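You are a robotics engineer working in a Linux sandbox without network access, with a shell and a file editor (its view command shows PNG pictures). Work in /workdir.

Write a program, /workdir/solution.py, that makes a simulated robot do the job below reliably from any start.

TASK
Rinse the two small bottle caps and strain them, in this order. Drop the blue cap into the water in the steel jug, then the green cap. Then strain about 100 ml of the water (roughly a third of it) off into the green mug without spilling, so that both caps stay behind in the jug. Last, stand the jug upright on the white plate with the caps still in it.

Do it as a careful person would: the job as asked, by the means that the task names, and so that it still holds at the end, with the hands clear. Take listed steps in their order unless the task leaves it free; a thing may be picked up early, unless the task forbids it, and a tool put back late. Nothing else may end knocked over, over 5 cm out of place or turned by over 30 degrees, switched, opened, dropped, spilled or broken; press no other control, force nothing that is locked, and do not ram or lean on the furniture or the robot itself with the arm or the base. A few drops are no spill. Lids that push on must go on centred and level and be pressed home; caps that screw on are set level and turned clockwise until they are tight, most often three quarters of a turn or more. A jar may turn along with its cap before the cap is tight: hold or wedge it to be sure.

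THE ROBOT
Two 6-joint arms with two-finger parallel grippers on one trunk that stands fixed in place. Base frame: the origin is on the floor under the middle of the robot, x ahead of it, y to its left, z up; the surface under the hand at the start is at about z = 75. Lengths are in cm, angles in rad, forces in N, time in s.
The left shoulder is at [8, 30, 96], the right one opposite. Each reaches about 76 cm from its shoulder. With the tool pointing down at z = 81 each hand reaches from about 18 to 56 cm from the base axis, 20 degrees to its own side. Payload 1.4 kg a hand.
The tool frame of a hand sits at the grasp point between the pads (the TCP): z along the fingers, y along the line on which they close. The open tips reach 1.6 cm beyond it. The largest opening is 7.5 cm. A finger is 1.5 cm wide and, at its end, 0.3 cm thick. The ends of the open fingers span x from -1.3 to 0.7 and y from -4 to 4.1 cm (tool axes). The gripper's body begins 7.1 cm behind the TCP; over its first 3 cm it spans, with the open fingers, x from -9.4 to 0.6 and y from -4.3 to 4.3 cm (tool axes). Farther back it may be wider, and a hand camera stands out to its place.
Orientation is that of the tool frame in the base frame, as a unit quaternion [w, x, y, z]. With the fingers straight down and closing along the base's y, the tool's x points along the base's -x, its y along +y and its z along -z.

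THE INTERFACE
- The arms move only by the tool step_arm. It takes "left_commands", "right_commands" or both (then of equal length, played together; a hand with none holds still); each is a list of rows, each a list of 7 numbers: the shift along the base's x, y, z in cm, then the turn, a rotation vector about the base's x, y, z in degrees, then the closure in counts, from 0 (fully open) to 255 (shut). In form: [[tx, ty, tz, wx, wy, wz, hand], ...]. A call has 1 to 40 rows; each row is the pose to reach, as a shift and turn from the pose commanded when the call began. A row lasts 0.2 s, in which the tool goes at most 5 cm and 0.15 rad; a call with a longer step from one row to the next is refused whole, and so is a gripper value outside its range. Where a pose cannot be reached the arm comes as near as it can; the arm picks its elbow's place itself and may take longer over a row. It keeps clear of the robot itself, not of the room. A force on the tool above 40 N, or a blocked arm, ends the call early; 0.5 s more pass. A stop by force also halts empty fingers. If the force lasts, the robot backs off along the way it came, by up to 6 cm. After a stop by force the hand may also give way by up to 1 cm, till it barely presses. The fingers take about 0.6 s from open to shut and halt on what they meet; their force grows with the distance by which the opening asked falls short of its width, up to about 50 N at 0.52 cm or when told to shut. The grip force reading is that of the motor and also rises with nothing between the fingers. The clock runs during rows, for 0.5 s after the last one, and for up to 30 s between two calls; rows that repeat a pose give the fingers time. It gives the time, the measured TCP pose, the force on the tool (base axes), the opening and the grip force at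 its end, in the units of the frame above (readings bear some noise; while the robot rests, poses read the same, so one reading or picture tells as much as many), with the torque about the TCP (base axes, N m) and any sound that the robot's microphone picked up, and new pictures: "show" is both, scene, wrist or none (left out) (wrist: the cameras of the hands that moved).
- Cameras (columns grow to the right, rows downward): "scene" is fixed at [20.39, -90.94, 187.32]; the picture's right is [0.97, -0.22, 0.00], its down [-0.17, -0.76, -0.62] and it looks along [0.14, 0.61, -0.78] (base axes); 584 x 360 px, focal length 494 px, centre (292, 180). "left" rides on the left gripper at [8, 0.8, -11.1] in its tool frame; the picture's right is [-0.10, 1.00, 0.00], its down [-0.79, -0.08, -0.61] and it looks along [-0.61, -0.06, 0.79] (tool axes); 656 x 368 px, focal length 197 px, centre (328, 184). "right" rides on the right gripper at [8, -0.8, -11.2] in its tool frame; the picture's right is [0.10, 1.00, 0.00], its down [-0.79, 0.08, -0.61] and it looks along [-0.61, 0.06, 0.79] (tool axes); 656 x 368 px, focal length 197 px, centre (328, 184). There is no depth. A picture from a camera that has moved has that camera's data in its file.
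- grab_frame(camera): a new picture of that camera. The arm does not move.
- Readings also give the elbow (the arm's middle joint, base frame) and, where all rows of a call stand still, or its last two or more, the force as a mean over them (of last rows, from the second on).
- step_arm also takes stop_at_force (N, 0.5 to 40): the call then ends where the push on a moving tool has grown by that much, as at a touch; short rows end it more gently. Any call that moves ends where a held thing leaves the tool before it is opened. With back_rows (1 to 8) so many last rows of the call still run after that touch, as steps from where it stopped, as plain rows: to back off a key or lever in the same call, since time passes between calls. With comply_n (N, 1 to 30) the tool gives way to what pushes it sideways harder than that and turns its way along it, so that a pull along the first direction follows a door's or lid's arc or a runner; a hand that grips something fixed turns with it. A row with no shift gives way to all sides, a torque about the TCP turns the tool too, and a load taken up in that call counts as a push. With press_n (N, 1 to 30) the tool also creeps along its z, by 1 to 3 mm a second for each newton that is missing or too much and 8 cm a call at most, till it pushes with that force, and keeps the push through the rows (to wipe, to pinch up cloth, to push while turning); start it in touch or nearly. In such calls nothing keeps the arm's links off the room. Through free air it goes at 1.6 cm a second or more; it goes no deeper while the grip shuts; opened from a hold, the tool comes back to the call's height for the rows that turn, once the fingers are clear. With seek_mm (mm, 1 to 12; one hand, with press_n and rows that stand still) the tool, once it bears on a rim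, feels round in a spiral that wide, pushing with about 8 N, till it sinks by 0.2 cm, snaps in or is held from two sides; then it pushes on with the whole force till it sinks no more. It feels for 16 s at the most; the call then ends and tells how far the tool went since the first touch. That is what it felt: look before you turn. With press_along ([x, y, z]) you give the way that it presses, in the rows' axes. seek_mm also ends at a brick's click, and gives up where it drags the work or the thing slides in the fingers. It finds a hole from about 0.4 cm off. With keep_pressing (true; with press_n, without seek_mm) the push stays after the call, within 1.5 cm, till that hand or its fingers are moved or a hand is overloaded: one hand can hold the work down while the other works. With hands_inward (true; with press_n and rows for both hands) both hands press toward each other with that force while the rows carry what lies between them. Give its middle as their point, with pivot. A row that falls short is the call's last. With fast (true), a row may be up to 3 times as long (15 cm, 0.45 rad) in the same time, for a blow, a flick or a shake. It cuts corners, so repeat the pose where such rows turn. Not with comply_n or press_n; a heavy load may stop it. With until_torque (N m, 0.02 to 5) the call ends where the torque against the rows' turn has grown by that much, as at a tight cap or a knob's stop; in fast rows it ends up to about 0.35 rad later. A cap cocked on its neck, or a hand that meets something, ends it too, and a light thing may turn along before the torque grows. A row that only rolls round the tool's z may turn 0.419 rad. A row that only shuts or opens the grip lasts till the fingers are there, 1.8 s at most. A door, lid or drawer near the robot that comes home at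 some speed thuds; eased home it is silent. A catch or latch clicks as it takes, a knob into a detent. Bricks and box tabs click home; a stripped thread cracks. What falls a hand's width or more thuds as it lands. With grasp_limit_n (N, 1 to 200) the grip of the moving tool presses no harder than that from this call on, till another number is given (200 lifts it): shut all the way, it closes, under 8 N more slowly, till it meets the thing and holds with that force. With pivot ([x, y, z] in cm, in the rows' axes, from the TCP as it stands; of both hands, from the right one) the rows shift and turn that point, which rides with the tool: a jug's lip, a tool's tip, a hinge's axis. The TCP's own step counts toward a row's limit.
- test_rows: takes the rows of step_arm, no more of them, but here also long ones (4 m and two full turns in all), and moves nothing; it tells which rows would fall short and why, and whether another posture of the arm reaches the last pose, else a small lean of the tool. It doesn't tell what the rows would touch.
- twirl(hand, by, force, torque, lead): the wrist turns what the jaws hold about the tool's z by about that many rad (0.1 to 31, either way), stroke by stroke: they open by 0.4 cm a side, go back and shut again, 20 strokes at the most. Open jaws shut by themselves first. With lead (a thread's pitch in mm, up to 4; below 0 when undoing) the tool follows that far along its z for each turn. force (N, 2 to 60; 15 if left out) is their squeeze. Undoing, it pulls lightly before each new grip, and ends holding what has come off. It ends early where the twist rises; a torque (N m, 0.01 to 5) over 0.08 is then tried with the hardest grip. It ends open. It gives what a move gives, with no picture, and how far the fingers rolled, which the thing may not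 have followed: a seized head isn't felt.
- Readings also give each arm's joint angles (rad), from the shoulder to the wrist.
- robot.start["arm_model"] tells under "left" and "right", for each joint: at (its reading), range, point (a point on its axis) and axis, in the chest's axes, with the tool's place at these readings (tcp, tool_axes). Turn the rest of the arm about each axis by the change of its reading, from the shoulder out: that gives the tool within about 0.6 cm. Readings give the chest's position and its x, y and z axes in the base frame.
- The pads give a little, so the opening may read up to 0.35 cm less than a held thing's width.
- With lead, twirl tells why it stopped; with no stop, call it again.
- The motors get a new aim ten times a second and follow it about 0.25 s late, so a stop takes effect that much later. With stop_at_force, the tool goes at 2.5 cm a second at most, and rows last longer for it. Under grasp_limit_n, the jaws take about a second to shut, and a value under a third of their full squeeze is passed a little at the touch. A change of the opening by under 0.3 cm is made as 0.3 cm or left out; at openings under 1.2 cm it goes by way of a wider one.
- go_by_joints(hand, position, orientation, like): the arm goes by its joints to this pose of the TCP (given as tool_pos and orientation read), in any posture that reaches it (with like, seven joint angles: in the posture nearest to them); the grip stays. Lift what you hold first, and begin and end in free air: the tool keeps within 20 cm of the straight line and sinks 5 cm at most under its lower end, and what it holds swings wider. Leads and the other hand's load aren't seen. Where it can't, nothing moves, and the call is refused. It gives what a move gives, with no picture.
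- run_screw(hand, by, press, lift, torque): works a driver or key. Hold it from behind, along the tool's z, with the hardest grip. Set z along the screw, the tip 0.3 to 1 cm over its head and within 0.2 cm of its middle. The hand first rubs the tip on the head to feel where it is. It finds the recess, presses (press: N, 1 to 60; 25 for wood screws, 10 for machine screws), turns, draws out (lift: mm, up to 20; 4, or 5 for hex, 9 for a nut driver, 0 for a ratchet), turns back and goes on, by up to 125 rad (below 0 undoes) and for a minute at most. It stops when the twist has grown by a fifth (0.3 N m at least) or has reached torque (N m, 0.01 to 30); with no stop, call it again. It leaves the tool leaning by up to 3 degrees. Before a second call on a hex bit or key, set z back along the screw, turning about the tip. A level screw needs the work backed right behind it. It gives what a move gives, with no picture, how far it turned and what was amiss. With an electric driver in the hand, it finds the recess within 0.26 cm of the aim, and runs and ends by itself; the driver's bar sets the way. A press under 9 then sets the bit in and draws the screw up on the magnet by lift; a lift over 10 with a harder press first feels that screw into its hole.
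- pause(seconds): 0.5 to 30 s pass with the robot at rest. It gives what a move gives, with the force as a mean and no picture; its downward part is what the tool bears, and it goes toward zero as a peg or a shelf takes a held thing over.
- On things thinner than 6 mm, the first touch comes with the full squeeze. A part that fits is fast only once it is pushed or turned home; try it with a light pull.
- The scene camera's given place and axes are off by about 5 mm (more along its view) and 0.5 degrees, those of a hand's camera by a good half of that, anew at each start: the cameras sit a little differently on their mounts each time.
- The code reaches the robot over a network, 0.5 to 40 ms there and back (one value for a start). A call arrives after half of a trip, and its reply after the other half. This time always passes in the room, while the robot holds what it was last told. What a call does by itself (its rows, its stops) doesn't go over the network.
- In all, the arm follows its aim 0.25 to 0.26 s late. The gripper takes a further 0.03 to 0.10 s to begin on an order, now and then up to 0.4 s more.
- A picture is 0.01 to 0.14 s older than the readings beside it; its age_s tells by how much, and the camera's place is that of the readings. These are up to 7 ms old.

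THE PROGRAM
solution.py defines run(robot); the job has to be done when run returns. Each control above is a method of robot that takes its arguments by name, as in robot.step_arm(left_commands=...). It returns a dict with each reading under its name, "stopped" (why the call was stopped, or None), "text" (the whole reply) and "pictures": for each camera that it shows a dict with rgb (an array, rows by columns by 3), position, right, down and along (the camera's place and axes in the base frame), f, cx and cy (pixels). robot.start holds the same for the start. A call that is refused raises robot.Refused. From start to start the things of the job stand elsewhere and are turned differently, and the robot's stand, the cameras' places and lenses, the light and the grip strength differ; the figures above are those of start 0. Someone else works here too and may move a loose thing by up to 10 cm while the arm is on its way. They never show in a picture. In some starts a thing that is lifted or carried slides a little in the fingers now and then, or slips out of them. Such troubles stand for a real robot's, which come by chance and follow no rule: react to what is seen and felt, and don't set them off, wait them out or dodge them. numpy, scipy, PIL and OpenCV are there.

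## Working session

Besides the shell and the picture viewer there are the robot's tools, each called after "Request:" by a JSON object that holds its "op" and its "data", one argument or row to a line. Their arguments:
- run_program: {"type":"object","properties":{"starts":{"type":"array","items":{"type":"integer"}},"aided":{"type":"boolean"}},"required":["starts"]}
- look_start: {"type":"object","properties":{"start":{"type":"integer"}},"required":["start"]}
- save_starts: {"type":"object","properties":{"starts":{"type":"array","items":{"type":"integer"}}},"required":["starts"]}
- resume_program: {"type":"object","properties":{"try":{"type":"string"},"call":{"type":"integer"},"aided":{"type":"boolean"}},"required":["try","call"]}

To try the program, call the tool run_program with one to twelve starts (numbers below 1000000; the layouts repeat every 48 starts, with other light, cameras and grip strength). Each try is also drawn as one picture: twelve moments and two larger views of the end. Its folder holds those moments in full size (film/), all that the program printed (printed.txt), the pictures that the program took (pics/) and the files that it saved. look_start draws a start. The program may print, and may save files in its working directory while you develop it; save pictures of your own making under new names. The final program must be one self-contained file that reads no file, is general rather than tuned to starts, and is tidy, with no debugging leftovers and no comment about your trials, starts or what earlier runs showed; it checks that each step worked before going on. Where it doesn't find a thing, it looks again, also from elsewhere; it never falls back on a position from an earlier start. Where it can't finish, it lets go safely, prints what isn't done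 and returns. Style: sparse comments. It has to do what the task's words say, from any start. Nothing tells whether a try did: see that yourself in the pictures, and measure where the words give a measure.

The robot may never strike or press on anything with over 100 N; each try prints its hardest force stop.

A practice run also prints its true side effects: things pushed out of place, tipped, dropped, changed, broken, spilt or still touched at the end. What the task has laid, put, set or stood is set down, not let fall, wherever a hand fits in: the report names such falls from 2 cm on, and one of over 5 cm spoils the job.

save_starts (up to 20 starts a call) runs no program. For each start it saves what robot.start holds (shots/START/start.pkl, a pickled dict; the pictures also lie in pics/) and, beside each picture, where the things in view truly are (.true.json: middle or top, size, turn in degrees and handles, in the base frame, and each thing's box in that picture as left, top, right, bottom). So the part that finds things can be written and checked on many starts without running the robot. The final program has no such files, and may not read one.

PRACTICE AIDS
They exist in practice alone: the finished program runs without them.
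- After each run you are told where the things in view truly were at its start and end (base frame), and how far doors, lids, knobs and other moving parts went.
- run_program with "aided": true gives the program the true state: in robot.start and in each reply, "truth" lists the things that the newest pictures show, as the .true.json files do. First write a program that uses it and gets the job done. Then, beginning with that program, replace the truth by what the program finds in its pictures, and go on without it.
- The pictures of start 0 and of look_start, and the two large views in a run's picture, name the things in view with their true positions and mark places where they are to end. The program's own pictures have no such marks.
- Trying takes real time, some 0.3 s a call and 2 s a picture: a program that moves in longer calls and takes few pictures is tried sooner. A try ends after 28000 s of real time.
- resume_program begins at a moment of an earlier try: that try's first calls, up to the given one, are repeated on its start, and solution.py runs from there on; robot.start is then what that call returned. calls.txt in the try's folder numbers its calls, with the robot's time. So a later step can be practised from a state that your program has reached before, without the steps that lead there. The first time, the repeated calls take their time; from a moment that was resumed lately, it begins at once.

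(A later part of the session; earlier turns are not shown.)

```bash
cd /workdir && cat dev/p2_plan.py
```

```text
# ---------------------------------------------------------------- shapes and free paths

CAP_SIZE = {"blue": (1.6, 1.3), "green": (1.35, 1.1)}
MUG_RADIUS, MUG_HEIGHT, MUG_BORE, MUG_FLOOR = 3.9, 9.5, 3.55, 0.8
PLATE_RADIUS, PLATE_HEIGHT, PLATE_FLOOR = 9.9, 2.0, 0.6
JUG_HEIGHT, JUG_MOUTH, JUG_FOOT, JUG_SPOUT = 11.0, 3.45, 4.3, 4.4
JUG_WALL, JUG_FLOOR, JUG_KG = 0.1, 0.3, 0.18
# The jug's and the mug's own x points to the handle.
STRAP_WIDTH, EAR_WIDTH = 1.5, 1.4
JUG_LIP = np.array([-JUG_SPOUT, 0, JUG_HEIGHT])
JUG_STRAP = np.array([[3.6, 0, 9.1], [4.5, 0, 9.55], [5.5, 0, 9.7], [6.5, 0, 9.5], [7.3, 0, 8.9], [7.85, 0, 8.0],
                      [8.0, 0, 7.2], [7.8, 0, 6.1], [7.2, 0, 5.0], [6.3, 0, 4.0], [5.3, 0, 3.35], [4.3, 0, 3.05]])
MUG_EAR = np.array([[4.3, 0, 7.9], [5.5, 0, 8.1], [6.7, 0, 7.3], [7.2, 0, 5.9], [6.9, 0, 4.4], [5.9, 0, 3.2],
                    [4.5, 0, 2.5]])
# Upright cylinders that enclose each thing: offset along its x, radius, height.
COLUMNS = {"jug": [(0, JUG_FOOT, 6), (0, 3.8, JUG_HEIGHT), (-3.4, 1.1, JUG_HEIGHT), (5, 1.1, 9.8), (7, 1.1, 9.6)],
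           "mug": [(0, MUG_RADIUS, MUG_HEIGHT), (5, 1.2, 8.7), (6.7, 1.1, 8.3)],
           "plate": [(0, PLATE_RADIUS, PLATE_HEIGHT)],
           "blue": [(0, *CAP_SIZE["blue"])], "green": [(0, *CAP_SIZE["green"])]}


def jug_radius(h):
    return np.maximum(JUG_FOOT - 0.09 * h, JUG_MOUTH)


JUG_SKIN = np.vstack([ring(jug_radius(h), h, 16) for h in (0, 2, 4, 6, 7.5, 9, JUG_HEIGHT)] + [JUG_LIP, JUG_STRAP])


def jug_rim(n):
    """Points on the rim and their outward directions."""
    a = (np.arange(n) + 0.5) * 2 * np.pi / n - np.pi
    a = a - 0.3 * np.sin(a)
    r = JUG_MOUTH - 0.06 + (JUG_SPOUT - JUG_MOUTH - 0.04) * np.exp(-(a / 0.38) ** 2)
    points = np.column_stack([-r * np.cos(a), r * np.sin(a), np.full(n, JUG_HEIGHT - 0.1)])
    out = np.cross(UP, np.roll(points, -1, axis=0) - np.roll(points, 1, axis=0))
    return points, out / np.linalg.norm(out, axis=1, keepdims=True)


# The rim's inner edge, the inner radius by height, and the range in which the water line is looked for.
Vessel = namedtuple("Vessel", "height rim radius levels")
VESSELS = {"jug": Vessel(JUG_HEIGHT, jug_rim(90), lambda h: jug_radius(h) - JUG_WALL, (2.8, 8.4)),
           "mug": Vessel(MUG_HEIGHT, (ring(MUG_BORE, MUG_HEIGHT, 90), ring(1, 0, 90)), lambda h: MUG_BORE + 0 * h,
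                         (0.6, 5.6))}


def water_below(up, height):
    """Millilitres in the jug under the plane up . p = height, given in the jug's frame."""
    z = np.arange(JUG_FLOOR + 0.025, JUG_HEIGHT, 0.05)
    r = jug_radius(z) - JUG_WALL
    s = np.clip((height - up[2] * z) / (np.hypot(up[0], up[1]) + 1e-4) / r, -1, 1)
    return 0.05 * np.sum(r * r * (np.arccos(-s) + s * np.sqrt(1 - s * s)))


def water_kept(J):
    """What the jug can hold in this pose. Its narrow spout lets little out before the round rim would."""
    return water_below(J[2, :3], (ring(JUG_MOUTH + 0.1, JUG_HEIGHT - 0.1, 180) @ J[2, :3]).min())


def hand_balls(width):
    """Balls (x, y, z, radius) that fill the hand and its camera, in the tool frame."""
    balls = [(x, s * (width / 2 + y), z, r) for s in (-1, 1)
             for x, y, z, r in ((0, 0.1, 0.9, 0.7), (-0.6, 0.2, -0.6, 1.1), (-1.2, 0.5, -2.6, 1.7), (-2.2, 0.9, -5.2, 2.6))]
    balls += [(x, y, -9, 2.3) for x in (-7.4, -4.4, -1.4) for y in (-3, 0, 3)]
    return np.array(balls + [(-4.4, 0, -12.5, 3.6), (3, 0, -12.3, 1.5), (8, 0, -11.3, 2.4)])


def hand_hulls(width):
    """Convex point sets that cover the hand in its own camera's picture."""
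    finger = np.array([[0.75, 0, 1.6], [-0.7, 0, 1.6], [-4.7, 0, -4.3], [-6, 0, -7], [0.75, 0, -7], [0.75, 0.3, 1.6],
                       [0.75, 2.9, -5.0], [0.75, 2.6, -7], [-4.4, 3.6, -4.6], [-5.5, 3.2, -7]]) + [0, width / 2, 0]
    body = np.array([[x, y, z] for x in (-9.4, 0.6) for y in (-4.5, 4.5) for z in (-6.6, -12)])
    return finger, finger * [1, -1, 1], body


def arm_balls(kin, q, width):
    """Balls for a whole arm, in the base frame."""
    P, _, T = kin.places(q)
    hand = hand_balls(width)
    wrist = apply(T, kin.wrist)
    links = np.vstack([np.linspace(P[1], P[2], 5)[2:], np.linspace(P[2], P[3], 6)[1:], wrist,
                       wrist + 4.5 * unit(P[4] - wrist)])
    return np.vstack([np.column_stack([apply(T, hand[:, :3]), hand[:, 3]]),
                      np.column_stack([links, np.full(len(links), 4.2)])])


class Obstacles:
    """Things on the table, the robot's own stand and the other arm."""

    def __init__(self, things, balls):
        self.columns = np.array([[*apply(T, [x, 0, 0])[:2], r, T[2, 3] + h]
                                 for name, T in things.items() for x, r, h in COLUMNS[name]] + [[0, 0, 6, 200]])
        self.balls = balls

    def room(self, balls):
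        """Least distance of balls from anything but the table top."""
        P, r, C = balls[:, :3], balls[:, 3], self.columns
        side = np.linalg.norm(P[:, None, :2] - C[:, :2], axis=2) - C[:, 2]
        over = P[:, 2:] - C[:, 3]
        things = np.hypot(np.maximum(side, 0), np.maximum(over, 0)) + np.minimum(np.maximum(side, over), 0)
        stand = np.maximum.reduce([P[:, 0] - 15, abs(P[:, 1]) - 45, P[:, 2] - 92])
        return min((np.minimum(things.min(axis=1), stand) - r).min(), self.from_arm(balls).min() - 1.5)

    def from_arm(self, balls):
        return np.linalg.norm(balls[:, None, :3] - self.balls[:, :3], axis=2) - self.balls[:, 3] - balls[:, 3:]


def headroom(balls):
    return (balls[:, 2] - balls[:, 3]).min() - TABLE


def route(start, goal, weights, slack, detour, tries=300):
    """Corners of a short path along which slack stays above zero, or no worse than at the nearer end."""
    ends = min(slack(start), 0), min(slack(goal), 0)

    def length(a, b):
        return np.linalg.norm((a - b) * weights)

    def free(a, b):
        steps = np.linspace(a, b, int(length(a, b) / 1.5) + 2)[1:-1]
        for x in steps[np.argsort(np.arange(len(steps)) % 4, kind="stable")]:
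            allowed = min(0, ends[0] + 0.15 * length(x, start), ends[1] + 0.15 * length(x, goal))
            if slack(x) < allowed - 0.2:
                return False
        return True

    if free(start, goal):
        return [start, goal]
    dice = np.random.default_rng(0)
    vias = sorted((detour(dice) for _ in range(tries)), key=lambda v: length(start, v) + length(v, goal))
    first, last = [], []
    for via in vias:
        if slack(via) > 0:
            a, b = free(start, via), free(via, goal)
            if a and b:
                return [start, via, goal]
            first += [via] * a
            last += [via] * b
    for a in first[:8]:
        for b in last[:8]:
            if free(a, b):
                return [start, a, b, goal]
    return None
```

```bash
cd /workdir && cat dev/p3_see.py
```

```text
# ---------------------------------------------------------------- finding things

# An edge is (feature, full contrast, weight, points, outward directions), in the thing's own frame and as seen from
# the given eyes. The feature is higher inside it, or lower with a negative contrast; with a tuple, either will do.

def arc(eyes, radius, z, near, n):
    """The part of a circle that faces the eye, or the rest of it."""
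    half = np.arccos(np.minimum(radius / (np.hypot(eyes[:, :1], eyes[:, 1:2]) + 1e-6), 0.9))
    a = np.arctan2(eyes[:, 1:2], eyes[:, :1])
    a = a + half * np.linspace(-0.9, 0.9, n) if near else a + np.pi + (np.pi - half) * np.linspace(-0.9, 0.9, n)
    out = np.dstack([np.cos(a), np.sin(a), np.zeros_like(a)])
    return out * radius + UP * z, out


def flanks(eyes, radii, heights):
    half = np.arccos(np.minimum(radii / (np.hypot(eyes[:, :1], eyes[:, 1:2]) + 1e-6), 1))
    a = np.arctan2(eyes[:, 1:2], eyes[:, :1]) + np.hstack([half, -half])
    out = np.dstack([np.cos(a), np.sin(a), np.zeros_like(a)])
    return out * np.tile(radii, 2)[:, None] + UP * np.tile(heights, 2)[:, None], out


def both_sides(points, width):
    sides = np.repeat([[0, 1, 0], [0, -1, 0]], len(points), axis=0)
    return np.vstack([points, points]) + sides * width / 2, sides


def cap_edges(name, eyes):
    radius, height = CAP_SIZE[name]
    return [(name, 1, 1, *arc(eyes, radius, 0, True, 8)), (name, 1, 1, *arc(eyes, radius, height, False, 8))]


def mug_edges(name, eyes):
    heights = np.linspace(1.5, MUG_HEIGHT - 1, 6)
    return [("green", 1, 1, *flanks(eyes, np.full(6, MUG_RADIUS), heights)),
            ("green", 1, 0.5, *arc(eyes, MUG_RADIUS - 0.2, 0, True, 8)),
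            ("green", -1, 1, *arc(eyes, MUG_RADIUS - 0.1, MUG_HEIGHT, True, 12)),
            ("green", 1, 0.4, *both_sides(MUG_EAR[1:6], EAR_WIDTH))]


def plate_edges(name, eyes):
    return [("pink", 1, 1, ring(1.9, PLATE_FLOOR, 12), ring(1, 0, 12)),
            ("light", (0.25,), 1, ring(PLATE_RADIUS, PLATE_HEIGHT, 36), ring(1, 0, 36))]


def jug_edges(name, eyes):
    return [("light", -0.7, 1, *jug_rim(40)), ("light", (0.5,), 0.25, *both_sides(JUG_STRAP[1:8], STRAP_WIDTH))]


EDGES = {"blue": cap_edges, "green": cap_edges, "mug": mug_edges, "plate": plate_edges, "jug": jug_edges}


def agreement(view, name, poses, reach):
    """How well each pose explains a picture, and the share of its edges that is in sight."""
    R, p = poses[:, :3, :3].transpose(0, 2, 1), poses[:, None, :3, 3]
    eyes = ((view.eye - p) @ poses[:, :3, :3])[:, 0]
    reach = np.maximum(reach, 1.1 * np.linalg.norm(eyes, axis=1) / view.f)[:, None, None]
    score = seen = total = 0
    for feature, contrast, weight, points, out in EDGES[name](name, eyes):
        step = view.probe(feature, (points - out * reach) @ R + p) - view.probe(feature, (points + out * reach) @ R + p)
        step = np.tanh(1.5 * (abs(step) / contrast[0] if isinstance(contrast, tuple) else step / contrast))
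        score = score + weight * np.nan_to_num(step).mean(axis=1)
        seen = seen + weight * np.isfinite(step).mean(axis=1)
        total += weight
    return score / total, seen / total


def rating(views, name, poses, reach):
    """The mean agreement over the views that show the thing; it falls where less than one does."""
    score, seen = np.sum([agreement(view, name, poses, reach) for view in views], axis=0)
    return score / np.maximum(seen, 0.8)


def upright(X):
    poses = np.tile(np.eye(4), (len(X), 1, 1))
    poses[:, :3, :3] = Rotation.from_rotvec(X[:, 3:] * UP).as_matrix()
    poses[:, :3, 3] = X[:, :3]
    return poses


def grid(*axes):
    return np.stack(np.meshgrid(*axes, indexing="ij"), axis=-1).reshape(-1, len(axes))


def find(views, name, around=None, span=12.0, lift=0.0):
    """The best standing pose of a thing and its rating, anywhere on the table or around a place."""
    step = 0.7 if name in CAP_SIZE else 1.0
    low, high = ((16, -55), (92, 58)) if around is None else (around[:2] - span, around[:2] + span + 0.01)
    X = grid(np.arange(low[0], high[0], step), np.arange(low[1], high[1], step), [TABLE + lift], [0.0])
    reach = 0.8 * step
    X = X[np.argsort(-rating(views, name, upright(X), reach))[:40]]
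    turn = rad(15) * (name in ("jug", "mug"))
    if turn:
        X = (X[:, None] + grid([0], [0], [0], np.arange(24) * turn)).reshape(-1, 4)
    for keep in (30, 12, 6, 3, 2, 1):
        X = X[np.argsort(-rating(views, name, upright(X), reach))[:keep]]
        step, turn, reach = step * 0.5, turn * 0.55, max(reach * 0.6, 0.2)
        around = np.array([-1, 0, 1])
        X = (X[:, None] + grid(around * step, around * step, [0], around * turn if turn else [0])).reshape(-1, 4)
    poses = upright(X)
    best = poses[np.argmax(rating(views, name, poses, reach))]
    return best, rating(views, name, best[None], 0.6 if name == "plate" else 0.4)[0]


def find_held(views, J, pinch):
    """The pose of a jug that may have slid from J between fingers that meet at pinch, and its rating."""
    doubt = np.array([0.6, 0.2, 0.6, rad(6)])

    def poses(X):
        slides = np.tile(np.eye(4), (len(X), 1, 1))
        slides[:, :3, :3] = R = Rotation.from_rotvec(X[:, 3:] * [0, 1, 0]).as_matrix()
        slides[:, :3, 3] = pinch - R @ pinch + X[:, :3]
        return J @ slides

    shifts, around = np.arange(-2, 2.1, 0.5), np.array([-1, 0, 1])
    X = grid(shifts, [0], shifts, rad(np.arange(-24, 25, 3)))
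    steps, reach = np.array([0.4, 0.2, 0.4, rad(2.5)]), 0.5
    for keep in (20, 10, 5, 3, 2, 1, 1):
        merit = rating(views, "jug", poses(X), reach) - 0.005 * np.log1p((X / doubt) ** 2).sum(axis=1)
        best = X[np.argsort(-merit)[:keep]]
        X = (best[:, None] + grid(*np.outer(steps, around))).reshape(-1, 4)
        steps, reach = steps * 0.6, max(reach * 0.7, 0.2)
    return poses(best)[0], rating(views, "jug", poses(best), 0.4)[0]


def through_mouth(view, name, T, points):
    """Whether points inside a vessel, given in its frame, can be seen through its mouth."""
    vessel, eye = VESSELS[name], apply(inverse(T), view.eye)
    at_rim = points + (eye - points) * (vessel.height - points[..., 2:]) / (eye[2] - points[..., 2:])
    inside = np.hypot(at_rim[..., 0], at_rim[..., 1]) < vessel.radius(vessel.height) - 0.3
    return inside & (view.sample(view.free, apply(T, points)) > 0)


def fit_mouth(view, name, T):
    """A vessel's pose, moved a little so that its rim matches this one picture."""
    points, out = VESSELS[name].rim
    grey = np.where(view.free, blur(view.rgb.mean(axis=2), 0.7), np.float32("nan"))
    spread = np.array([0.4, 0.4, 0.3 if name == "jug" else 0.03, 0.001, 0.001, 0.1])
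    x, pivot = np.zeros(6), apply(T, UP * points[0, 2])
    for reach in (0.5, 0.3, 0.2):
        P, offsets = nudged(T, x, pivot), np.arange(-reach, reach + 0.01, 0.02)
        across = apply(P, points[:, None] + out[:, None] * offsets[:, None])
        slope = np.nan_to_num(np.gradient(blur(view.sample(grey, across), 1.0), axis=1))
        seen = view.pixels(across[np.arange(len(points)), np.argmax(slope, axis=1)])
        along = np.gradient(view.pixels(apply(P, points)), axis=0)
        normal = along[:, ::-1] * [1, -1] / (np.linalg.norm(along, axis=1, keepdims=True) + 1e-6)
        normal *= np.clip(2 * slope.max(axis=1, keepdims=True), 0, 1.6)

        def misses(x):
            miss = ((view.pixels(apply(nudged(T, x, pivot), points)) - seen) * normal).sum(axis=1)
            return np.r_[np.arcsinh(miss), x / spread]

        x = least_squares(misses, x, x_scale=spread).x
    return nudged(T, x, pivot)


def water_level(view, name, T):
    """Height of the line on a vessel's far wall below which it is bluer and paler, and how plain that line is."""
    T, vessel, half = fit_mouth(view, name, T), VESSELS[name], 18
    eye = apply(inverse(T), view.eye)
    levels, h = np.arange(*vessel.levels, 0.05), 0.05 * np.arange(-half, half + 1)
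    heights = levels[0] + 0.05 * np.arange(-half, len(levels) + half)
    a = bearing(eye) + np.pi + np.linspace(-1, 1, 41)
    x, y = vessel.radius(heights)[:, None] * np.cos(a), vessel.radius(heights)[:, None] * np.sin(a)
    wall = np.dstack([x, y, heights[:, None] - x * T[2, 0] - y * T[2, 1]])
    strips = sliding_window_view(cv2.blur(view.sample(np.log(view.rgb + 8), apply(T, wall)), (5, 1)), len(h), axis=0)
    seen = sliding_window_view(through_mouth(view, name, T, wall), len(h), axis=0).all(axis=2)
    share = seen / np.maximum(seen.sum(axis=1, keepdims=True), 20)
    r, g, b = np.moveaxis(strips @ np.linalg.pinv([h ** 0, h, np.tanh(-h / 0.25) / 2])[:, 2], 2, 0)
    tinted = (share * (np.tanh((b - r) / 0.12) + np.tanh(g / 0.25) * (name == "jug"))).sum(axis=1)
    # The meniscus is a band that may look like either side, so both of its edges are fitted.
    slant = (0.85 * np.hypot(eye[0], eye[1]) + 3.5) / (eye[2] - 5)
    soft, band = 0.9 * np.linalg.norm(eye - UP * 5) / view.f / slant, 0.12 / slant
    strips = 4 * strips - 3 * strips.mean(axis=2, keepdims=True)
    smooth, stepped = (((strips - strips @ np.linalg.pinv(basis) @ basis) ** 2).sum(axis=(2, 3)) + 0.003 for basis in
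                       ([h ** 0, h, h ** 2], [h ** 0, h, np.tanh((h - band) / soft), np.tanh((h + band) / soft)]))
    sharp = (share * np.log(smooth / stepped)).sum(axis=1)
    scores = sharp + 1.5 * tinted
    near = abs(levels - levels[np.argmax(scores)]) < 0.4
    water_level.curve = levels, scores, T
    return np.average(levels[near], weights=np.exp(sharp[near] / 0.1)), scores.max() - scores[~near].max()


def shows_inside(view, J, name):
    """How plainly the jug's floor shows a dark disc with the tint of a cap; from 2 on it is one."""
    points = grid(np.arange(-4, 4, 0.1), np.arange(-4, 4, 0.1), [2.5]).reshape(80, 80, 3)
    seen = through_mouth(view, "jug", J, points) & (np.linalg.norm(points[..., :2], axis=2) < 3.9)
    colours = view.sample(np.log(blur(view.rgb, 1.0) + 8), apply(J, points)) * seen[..., None]
    radius = np.linalg.norm(points[20:61, 20:61, :2], axis=2) / CAP_SIZE[name][0]
    means, shares = [], []
    for zone in (radius < 0.7, (radius > 1) & (radius < 1.25)):
        kernel = np.float32(zone / zone.sum())
        shares.append(cv2.filter2D(np.float32(seen), -1, kernel, borderType=cv2.BORDER_CONSTANT))
        means.append(cv2.filter2D(colours, -1, kernel, borderType=cv2.BORDER_CONSTANT) / (shares[-1][..., None] + 1e-3))
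    r, g, b = cv2.split(means[0] - means[1])
    tint = b - g if name == "blue" else 2 * g - r - b
    return np.max(np.minimum(tint / 0.015, -g / 0.04) * (shares[0] > 0.7) * (shares[1] > 0.4))
```

```bash
cd /workdir && cat dev/p4_arm.py dev/p5_cell.py
```

```text
# ---------------------------------------------------------------- arms

class Trouble(Exception):
    """A step that did not work."""


class Arm:
    """Moves in calibrated poses; joint angles are always those that the motors read."""
    WEIGHTS = np.array([45, 45, 35, 22, 17, 10])
    # How far the joints yield (rad per N m) to the arm's own weight and to a load.
    SAG = np.array([0, 0, 0, 0.006, 0.006, 0])
    GIVE = np.array([0.014, 0.014, 0.014, 0.1, 0.1, 0.1])

    def __init__(self, cell, name):
        self.cell, self.name, self.kin, self.cal = cell, name, cell.kinematics[name], cell.calibration
        self.side = 1 if name == "left" else -1
        self.friction = rad([0.2, 0.55, 0.28, 0.2, 0.3, 0.3])
        self.ways = np.zeros(6)
        self.closure = 0
        self.load, self.load_at = 0.0, np.zeros(3)
        self.rest = tool_pose(self.polar(28, rad(-50), 100), self.side * rad(50), 0)
        w, x, y, z = self.reading("orientation")
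        tool = frame(Rotation.from_quat([x, y, z, w]).as_matrix(), self.reading("tool_pos"))
        self.given_mount = inverse(tool) @ View(cell.last["pictures"][name]).pose

    def reading(self, what):
        return self.cell.last[f"{self.name}_{what}"]

    @property
    def other(self):
        return self.cell.arms["right" if self.name == "left" else "left"]

    @property
    def q(self):
        return np.array(self.reading("joint angles"))[Kinematics.JOINTS]

    @property
    def width(self):
        return self.reading("gripper_width")

    @property
    def mount(self):
        return self.cal.mount(self.name, self.given_mount)

    @property
    def pose(self):
        return self.fk(self.q, self.ways)

    def torques(self, q):
        return self.kin.torques(q, self.load, self.load_at)

    def bias(self, q, ways=0):
        return self.cal.bias(self.name, self.torques(q), ways)

    def fk(self, q, ways=0):
        return self.cal.foot(self.name) @ self.kin.fk(q + self.bias(q, ways))

    def ik(self, T, ways=0):
        q = self.kin.ik(inverse(self.cal.foot(self.name)) @ T)
        return None if q is None else q - self.bias(q, ways)

    def balls(self, q, width=None):
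        balls = arm_balls(self.kin, q + self.bias(q), self.width if width is None else width)
        return np.column_stack([apply(self.cal.foot(self.name), balls[:, :3]), balls[:, 3]])

    def polar(self, radius, inward, z):
        return self.kin.base + heading(-self.side * inward) * radius + UP * z

    def distance(self, point):
        return np.linalg.norm((point - self.kin.base)[:2])

    def outward(self, point):
        return bearing(point - self.kin.base)

    def step(self, rows, **options):
        robot = self.cell.robot
        try:
            self.cell.last = robot.step_arm(**{self.name + "_commands": rows}, **options)
        except robot.Refused as refusal:
            raise Trouble(f"a move was refused: {refusal}")
        return self.cell.last["stopped"]

    def aim(self, q, ways, load):
        """The pose to command so that friction and weight leave the joints at q."""
        own = self.kin.torques(q)
        extra = self.kin.torques(q, load, self.load_at) - own
        return self.kin.fk(q + self.friction * ways + self.SAG * own - self.GIVE * extra)

    def follow(self, path, load=None):
        """Goes through a list of joint angles, one a row, while what it bears changes to load."""
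        q, ways = self.q, self.ways
        aims = [self.aim(q, ways, self.load)]
        loads = np.linspace(self.load, self.load if load is None else load, len(path) + 1)[1:]
        for goal, kg in zip(path, loads):
            q, ways = goal, np.clip(ways + (goal - q) / 0.002, -1, 1)
            aims += between(aims[-1], self.aim(q, ways, kg), 4.8, 0.145)
        aims.append(aims[-1])
        reversal, self.ways, self.load = ways - self.ways, ways, loads[-1]
        for i in range(0, len(aims) - 1, 40):
            R, p = aims[i][:3, :3], aims[i][:3, 3]
            stopped = self.step([[*(T[:3, 3] - p).tolist(), *np.degrees(rotvec(T[:3, :3] @ R.T)).tolist(), self.closure]
                                 for T in aims[i + 1:i + 41]])
            if stopped:
                raise Trouble(f"the {self.name} arm was stopped: {stopped}")
        if not self.closure:
            self.friction = np.clip(self.friction + 0.06 * reversal * np.clip(q - self.q, -0.01, 0.01), 0, 0.02)

    def through(self, poses, load=None):
        path = [self.q]
        for T in poses:
            q = self.ik(T, self.ways)
            if q is None or self.kin.margin(q) < -0.01:
                raise Trouble(f"the {self.name} arm cannot reach that far")
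            path += list(np.linspace(path[-1], q, int(abs(q - path[-1]).max() / 0.15) + 2)[1:])
        self.follow(path[1:], load)

    def line(self, T, step=2.5, turn=0.1, load=None):
        self.through(between(self.pose, T, step, turn), load)

    def settle(self, T, tolerance=0.15):
        for _ in range(3):
            distance, angle = gap(self.pose, T)
            if distance < tolerance and angle < tolerance / 15:
                break
            self.line(T, 0.8, 0.04)

    def slack(self, q, obstacles, keep, floor, width=None):
        """Above zero where the arm stays clear of things by keep, of the table by floor, and of its joint stops."""
        if q is None:
            return -9.0
        margin = 30 * (self.kin.margin(q) - 0.04)
        if margin < -1:
            return margin
        balls = self.balls(q, width)
        low = headroom(balls) - floor
        return min(obstacles.room(balls) - keep, margin, low if low < 0 else 3.0)

    def effort(self, poses, obstacles, width):
        """A cost for close work at these poses: it grows as the room shrinks, and is infinite where there is none."""
        least = 3.0
        for T in poses:
            least = min(least, self.slack(self.ik(T), obstacles, 0.8, 0.0, width))
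            if least < 0:
                return np.inf
        return (3 - least) ** 2

    def travel(self, T, keep=4.0):
        """Goes to a pose by a free path."""
        obstacles = self.cell.obstacles(self)
        start, goal = self.q, self.ik(T)

        def slack(q):
            return self.slack(q, obstacles, keep, keep)

        def detour(dice):
            return (start + (goal - start) * dice.uniform() + dice.normal(size=6) * [0.25, 0.3, 0.3, 0.4, 0.3, 0.3]
                    + [0, -0.2, -0.1, -0.1, 0, 0])

        corners = goal is not None and route(start, goal, self.WEIGHTS, slack, detour)
        if not corners:
            raise Trouble(f"no free path for the {self.name} arm")
        path = []
        for a, b in zip(corners, corners[1:]):
            rows = max(abs(b - a)[[0, 4, 5]].sum() + abs((b - a)[1:4].sum()), abs(b - a) @ self.WEIGHTS / 35) / 0.12
            path += list(np.linspace(a, b, int(rows) + 2)[1:])
        self.follow(path)

    def rise(self, height):
        """Goes straight up till the tool is that far above the table."""
        T = self.pose
        if T[2, 3] < TABLE + height:
            self.line(shifted(T, UP * min(TABLE + height - T[2, 3], 13)))

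    def park(self):
        if gap(self.pose, self.rest)[0] > 4:
            self.travel(self.rest)

    def jaws(self, width, force=200):
        self.closure = int(round(255 * np.clip(1 - width / 7.5, 0, 1)))
        self.step([[0] * 6 + [self.closure]] * 3, grasp_limit_n=force)

    def look(self, learn=False):
        """A hand picture; with learn, the table in it also refines the calibration."""
        view = View(self.cell.robot.grab_frame(camera=self.name)["pictures"][self.name])
        tool = self.pose
        view.pose = tool @ self.mount
        view.hide(self.other.balls(self.other.q))
        for hull in hand_hulls(self.width):
            view.free &= 1 - view.outline(apply(tool, hull), 5)
        if learn:
            bare = view.without(self.cell.things)
            found = self.cal.map.locate(bare, tool[:3, 3], self.cal.doubt(self.name))
            if found:
                self.cal.add(self.name, (self.q, self.torques(self.q), self.ways), self.given_mount, bare.pose, *found)
                self.cal.fit()
                view.pose = self.pose @ self.mount
        return view

    def vantage(self, target, distance, slant):
        """A tool pose from which the camera sees the target, with the slant of its view in a range; or None."""
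        dice, obstacles = np.random.default_rng(len(self.cell.visits)), self.cell.obstacles(self)
        hand, here, options = inverse(self.mount), self.q, []
        for _ in range(2500):
            tilt, farther = dice.uniform(*slant), dice.uniform(1, 1.6)
            back = heading(dice.uniform(-np.pi, np.pi)) * np.sin(tilt) + UP * np.cos(tilt)
            ray = unit([dice.uniform(-0.8, 0.8), dice.uniform(-0.52, -0.42), 1])
            R = rot(back * dice.uniform(-np.pi, np.pi)) @ rot(unit(np.cross(ray, -back)) * np.arccos(-ray @ back))
            eye = target + back * distance * farther
            T = frame(R, eye) @ hand
            q = self.ik(T)
            if q is not None and self.kin.margin(q) > 0.08:
                stale = sum(np.linalg.norm(eye - old) < 8 for old in self.cell.visits)
                cost = np.linalg.norm((q - here) * self.WEIGHTS) + 60 * abs(ray[0]) + 100 * farther + 60 * stale
                options.append((cost, q, eye, T))
        aimed_at = [name for name, T in self.cell.things.items() if np.linalg.norm((T[:3, 3] - target)[:2]) < 4]
        screens = self.cell.obstacles(self, aimed_at)
        for _, q, eye, T in sorted(options, key=lambda option: option[0]):
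            sight = np.column_stack([np.linspace(eye, target, 12)[:-2], np.linspace(0, 1.5, 10)])
            if self.slack(q, obstacles, 3.5, 8) > 0 and screens.room(sight) > 0:
                return T
        return None


# ---------------------------------------------------------------- the workplace

class Cell:
    """The robot, its calibration and what is known about the things on the table."""
    # Radius, inward angle, height, azimuth from the radius and lean of the poses that calibrate an arm.
    ROUND = [(42, -5, 94, 80, 25), (44, 30, 94, -90, -15), (50, 10, 100, -30, 25), (48, 40, 94, 70, 25),
             (44, 50, 96, 100, -15), (34, 15, 94, 100, -15), (34, 30, 94, -10, 25), (34, 5, 94, -100, -15)]
    SWEEP = [(40, 0), (58, 25), (58, -22), (36, -30), (36, 30), (66, 0), (26, 0), (52, 45), (52, -45)]
    SURE = {"blue": 0.35, "green": 0.35, "mug": 0.2, "plate": 0.4, "jug": 0.5}
    # The table's near edge may face any of these ways.
    EDGE = np.array([heading(a) for a in rad(np.arange(-40, 41, 10))])
    HEIGHT = {"blue": 1, "green": 1, "mug": 6, "plate": 1, "jug": 9}

    def __init__(self, robot):
        self.robot, self.last = robot, robot.start
        chest = np.array(robot.start["chest position"])
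        self.kinematics = {name: Kinematics(robot.start["arm_model"][name], chest) for name in ("left", "right")}
        self.calibration = Calibration(self.kinematics)
        self.arms = {name: Arm(self, name) for name in self.kinematics}
        self.things = {}
        self.visits = []
        self.brink = np.full(len(self.EDGE), np.inf)

    def place(self, name):
        return self.things[name][:3, 3]

    def note(self, name, T):
        self.things[name] = T
        self.brink = np.minimum(self.brink, self.EDGE @ T[:3, 3] - min(COLUMNS[name][0][1], 6))

    def supports(self, point, radius):
        """Whether the table is sure to be under a disc, judged by where things have stood."""
        return (self.EDGE @ point - radius > self.brink).all()

    def obstacles(self, arm, skip=(), alone=False):
        """What is in an arm's way; alone counts on the other arm being parked."""
        things = {name: T for name, T in self.things.items() if name not in skip}
        other = arm.other
        return Obstacles(things, other.balls(other.ik(other.rest) if alone else other.q))

    def scene(self):
        view = View(self.robot.grab_frame(camera="scene")["pictures"]["scene"])
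        if self.calibration.scene is not None:
            view.pose = self.calibration.scene.pose
        for arm in self.arms.values():
            view.hide(arm.balls(arm.q))
        return view

    def calibrate(self):
        for arm in self.arms.values():
            arm.line(shifted(arm.pose, UP * 11))
        for arm in self.arms.values():
            arm.park()
        scene = self.scene()
        scene.rgb = (scene.rgb + self.scene().rgb) / 2
        self.calibration.begin(scene)
        for name in EDGES:
            self.spot(name, [scene])
        for arm in self.arms.values():
            for radius, inward, z, azimuth, lean in self.ROUND:
                arm.travel(tool_pose(arm.polar(radius, rad(inward), z), -arm.side * rad(inward + azimuth), rad(lean)))
                arm.look(learn=True)
            arm.park()
        for name in list(self.things):
            self.spot(name, [scene])

    def survey(self):
        if self.calibration.scene is None:
            self.calibrate()
        for name in ("jug", "mug", "plate"):
            self.study(name)

    def clear(self, busy=None):
        for arm in self.arms.values():
            if arm is not busy:
                arm.rise(14)
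                arm.park()

    def spot(self, name, views, anywhere=False):
        """Notes where the pictures show a thing; False if they do not."""
        tall = {other: T for other, T in self.things.items() if other != name and other in ("jug", "mug")}
        views = [view.without(tall) for view in views]
        known = name in self.things
        T, score = find(views, name, self.place(name) if known else None)
        if score < self.SURE[name] and known and anywhere:
            T, score = find(views, name)
        if score > self.SURE[name]:
            self.note(name, T)
        return score > self.SURE[name]

    def moved(self, name, views):
        """Whether a thing has left its place, or None if the pictures do not show it. Only a new place is noted."""
        before = self.things[name]
        if not self.spot(name, views):
            return None
        distance, angle = gap(before, self.things[name])
        if distance > 1 or name == "jug" and angle > rad(15):
            return True
        self.things[name] = before
        return False

    def glance(self, skip=()):
        """Keeps track of things that have been moved."""
        scene = self.scene()
        for name in list(self.things):
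            if name not in skip:
                self.moved(name, [scene])
        return scene

    def peek(self, arm, target, distance=20.0, slant=(20, 40)):
        """A picture of a point from a place that has not been tried in vain, or None."""
        T = arm.vantage(target, distance, rad(slant))
        if T is None:
            return None
        arm.travel(T)
        view = arm.look(learn=True)
        self.visits.append(view.eye)
        return view

    def study(self, name, busy=None, slant=(20, 40)):
        """Takes a close look at a thing with a hand that is not busy, and searches the table if need be."""
        self.visits = []
        hints = 2 * (name in self.things)
        sweep = list(self.SWEEP)
        for _ in range(16):
            if not hints and not sweep:
                break
            target = self.place(name) + UP * self.HEIGHT[name] if hints else np.array([*sweep.pop(0), TABLE + 4])
            arm = busy.other if busy else min(self.arms.values(), key=lambda arm: arm.distance(target))
            if not busy:
                arm.other.park()
            view = self.peek(arm, target, 20.0 if hints else 28.0, slant) or self.peek(arm, target, 28.0, (0, 55))
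            if view and self.spot(name, [view], anywhere=True):
                if np.linalg.norm((self.place(name) - target)[:2]) < 5:
                    return view
                hints = 1
            elif hints == 2 and self.spot(name, [self.scene()], anywhere=True) or hints:
                hints -= 1
        raise Trouble(f"cannot find the {name}")
```

```bash
cd /workdir && cat dev/p6_caps.py dev/p8_run.py dev/x10.py dev/x9.py
```

```text
# ---------------------------------------------------------------- the caps

def cheapest(options, complaint):
    """The option whose first item, its cost, is least."""
    best = min(options, key=lambda option: option[0], default=[np.inf])
    if not np.isfinite(best[0]):
        raise Trouble(complaint)
    return best


class Cap:
    OPENING, FORCE = 5.5, 14

    def __init__(self, cell, name):
        self.cell, self.name = cell, name
        self.diameter = 2 * CAP_SIZE[name][0]
        self.arm = self.picked_at = None

    def held(self):
        return self.arm is not None and self.arm.closure == 255 and self.arm.width > 0.8

    def drop_options(self, arm):
        """Tool poses with the fingertips just inside the jug's mouth."""
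        mouth = self.cell.place("jug") + UP * (JUG_HEIGHT - 0.3)
        obstacles = self.cell.obstacles(arm, ("jug", self.name), alone=True)
        for lean in rad([5, 20, 35, 45]):
            T = tips_at(mouth, arm.outward(mouth), lean)
            yield 3 * lean + arm.effort([T, shifted(T, UP * 6)], obstacles, 4.0), T

    def grasp_options(self):
        centre = self.cell.place(self.name)
        on_plate = np.linalg.norm(centre - self.cell.place("plate"))
        skip = [self.name] + ["plate"] * int(on_plate < PLATE_RADIUS)
        if "plate" in skip:
            centre = centre + UP * np.interp(on_plate, [4.5, PLATE_RADIUS - 1.5], [PLATE_FLOOR, PLATE_HEIGHT])
        for arm in self.cell.arms.values():
            onward = min(cost for cost, _ in self.drop_options(arm)) + arm.distance(centre) / 10
            obstacles = self.cell.obstacles(arm, skip, alone=True)
            for lean in rad([0, 15, 30, 45]):
                for turn in rad(np.arange(-120, 121, 15)):
                    T = tips_at(centre + UP * (0.25 + 0.75 * np.sin(lean)), arm.outward(centre) + turn, lean)
                    way = [shifted(T, UP * z) for z in (0.2, 4, 8, 13)]
                    yield onward + 5 * lean + abs(turn) + arm.effort(way, obstacles, self.OPENING), arm, T

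    def pick(self):
        cell, name = self.cell, self.name
        _, arm, T = cheapest(self.grasp_options(), f"no room to grasp the {name} cap")
        self.arm = arm
        planned = cell.place(name)
        arm.other.park()
        arm.jaws(self.OPENING)
        arm.travel(shifted(T, UP * 13))
        for height in (3.0, 0.0):
            view = arm.look(learn=True)
            crowded = [cell.moved(other, [view]) for other in ("jug", "mug") if height]
            if not cell.spot(name, [view]) or np.linalg.norm(cell.place(name) - planned) > 1.5 or any(crowded):
                raise Trouble(f"things around the {name} cap are not where they were")
            self.picked_at = shifted(T, cell.place(name) - planned)
            arm.line(shifted(self.picked_at, UP * height), 1.0 + height / 2)
        arm.settle(self.picked_at)
        arm.jaws(0, self.FORCE)
        if not 0.8 < arm.width < self.diameter + 0.5:
            arm.jaws(self.OPENING)
            raise Trouble(f"missed the {name} cap")
        arm.line(shifted(self.picked_at, UP * 13), 2.0)

    def drop(self):
        cell, arm = self.cell, self.arm
        _, T = cheapest(self.drop_options(arm), "the jug is out of reach")
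        planned = cell.place("jug")
        arm.travel(shifted(T, UP * 6))
        for height in (1.8, 0.0):
            views = [arm.look()]
            if not (cell.spot("jug", views) or cell.spot("jug", views + [cell.scene()])):
                cell.study("jug", busy=arm)
                arm.other.park()
            if np.linalg.norm(cell.place("jug") - planned) > 1.5:
                raise Trouble("the jug is not where it was")
            goal = shifted(T, cell.place("jug") - planned + UP * height)
            arm.line(goal, 1.2)
            arm.settle(goal, 0.25)
        if not self.held():
            raise Trouble(f"lost the {self.name} cap")
        arm.jaws(arm.width + 1.0)
        arm.line(shifted(arm.pose, UP * 7))
        arm.jaws(7.5)

    def in_jug(self, let_go_inside):
        """Looks into the jug. A cap let go inside it also counts if it is hidden there and shows nowhere else."""
        cell = self.cell
        views = []
        for slant in ((0, 7), (5, 14)):
            views.append(cell.study("jug", slant=slant))
            if shows_inside(views[-1], cell.things["jug"], self.name) > 2:
                return True
        return let_go_inside and not any(cell.spot(self.name, [view], True) for view in views + [cell.scene()])

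    def rinse(self):
        cell, name = self.cell, self.name
        scene = cell.glance(skip=[name])
        if not self.held():
            seen = cell.spot(name, [scene], anywhere=True)
            if not seen and self.picked_at is not None and self.in_jug(False):
                return cell.things.pop(name)
            if not seen or self.arm:
                cell.study(name)
            self.pick()
        self.drop()
        if not self.in_jug(True):
            raise Trouble(f"the {name} cap is not in the jug")
        cell.things.pop(name)

    def recover(self):
        if self.arm:
            self.arm.rise(16)
            if not self.held():
                self.arm.jaws(7.5)

    def let_go(self):
        if self.held():
            self.arm.travel(shifted(self.picked_at, UP * 13))
            self.arm.line(shifted(self.picked_at, UP * 0.2), 1.5)
            self.arm.jaws(self.OPENING)
        self.recover()


# ---------------------------------------------------------------- the job

def persist(step, recover, tries):
    """Repeats a step till it works. Gives the last trouble if it never does."""
    for _ in range(tries):
        try:
            step()
            return None
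        except Trouble as trouble:
            last = trouble
            print(f"trouble: {trouble}")
        try:
            recover()
        except Trouble as trouble:
            print(f"trouble: {trouble}")
    return last


def work(cell, first=0):
    blue, green, jug = Cap(cell, "blue"), Cap(cell, "green"), Jug(cell)
    steps = [("find the jug, the mug and the plate", cell.survey, cell.clear, cell.clear),
             ("drop the blue cap into the jug", blue.rinse, blue.recover, blue.let_go),
             ("drop the green cap into the jug", green.rinse, green.recover, green.let_go),
             ("strain 100 ml into the mug", jug.strain, jug.recover, jug.let_go),
             ("stand the jug on the plate", jug.serve, jug.recover, jug.let_go)]
    for i, (_, step, recover, let_go) in list(enumerate(steps))[first:]:
        trouble = persist(step, recover, 7)
        if trouble:
            persist(let_go, recover, 2)
            print(f"gave up ({trouble}); not done: " + ", ".join(what for what, *_ in steps[i:]))
            return
    persist(cell.clear, lambda: None, 2)
    print("done")


def run(robot):
    work(Cell(robot))


def run(robot):
    _note(robot.start)
    cell = Cell(Spy(robot))
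    survey = cell.survey
    def first():
        survey()
        dump(cell, "s1", brink=cell.brink)
    cell.survey = first
    try:
        work(cell)
    finally:
        save()


def run(robot):
    cell = restore(robot, "/workdir/runs/007_start6/s1.pkl")
    try:
        work(cell)
    finally:
        save()
```

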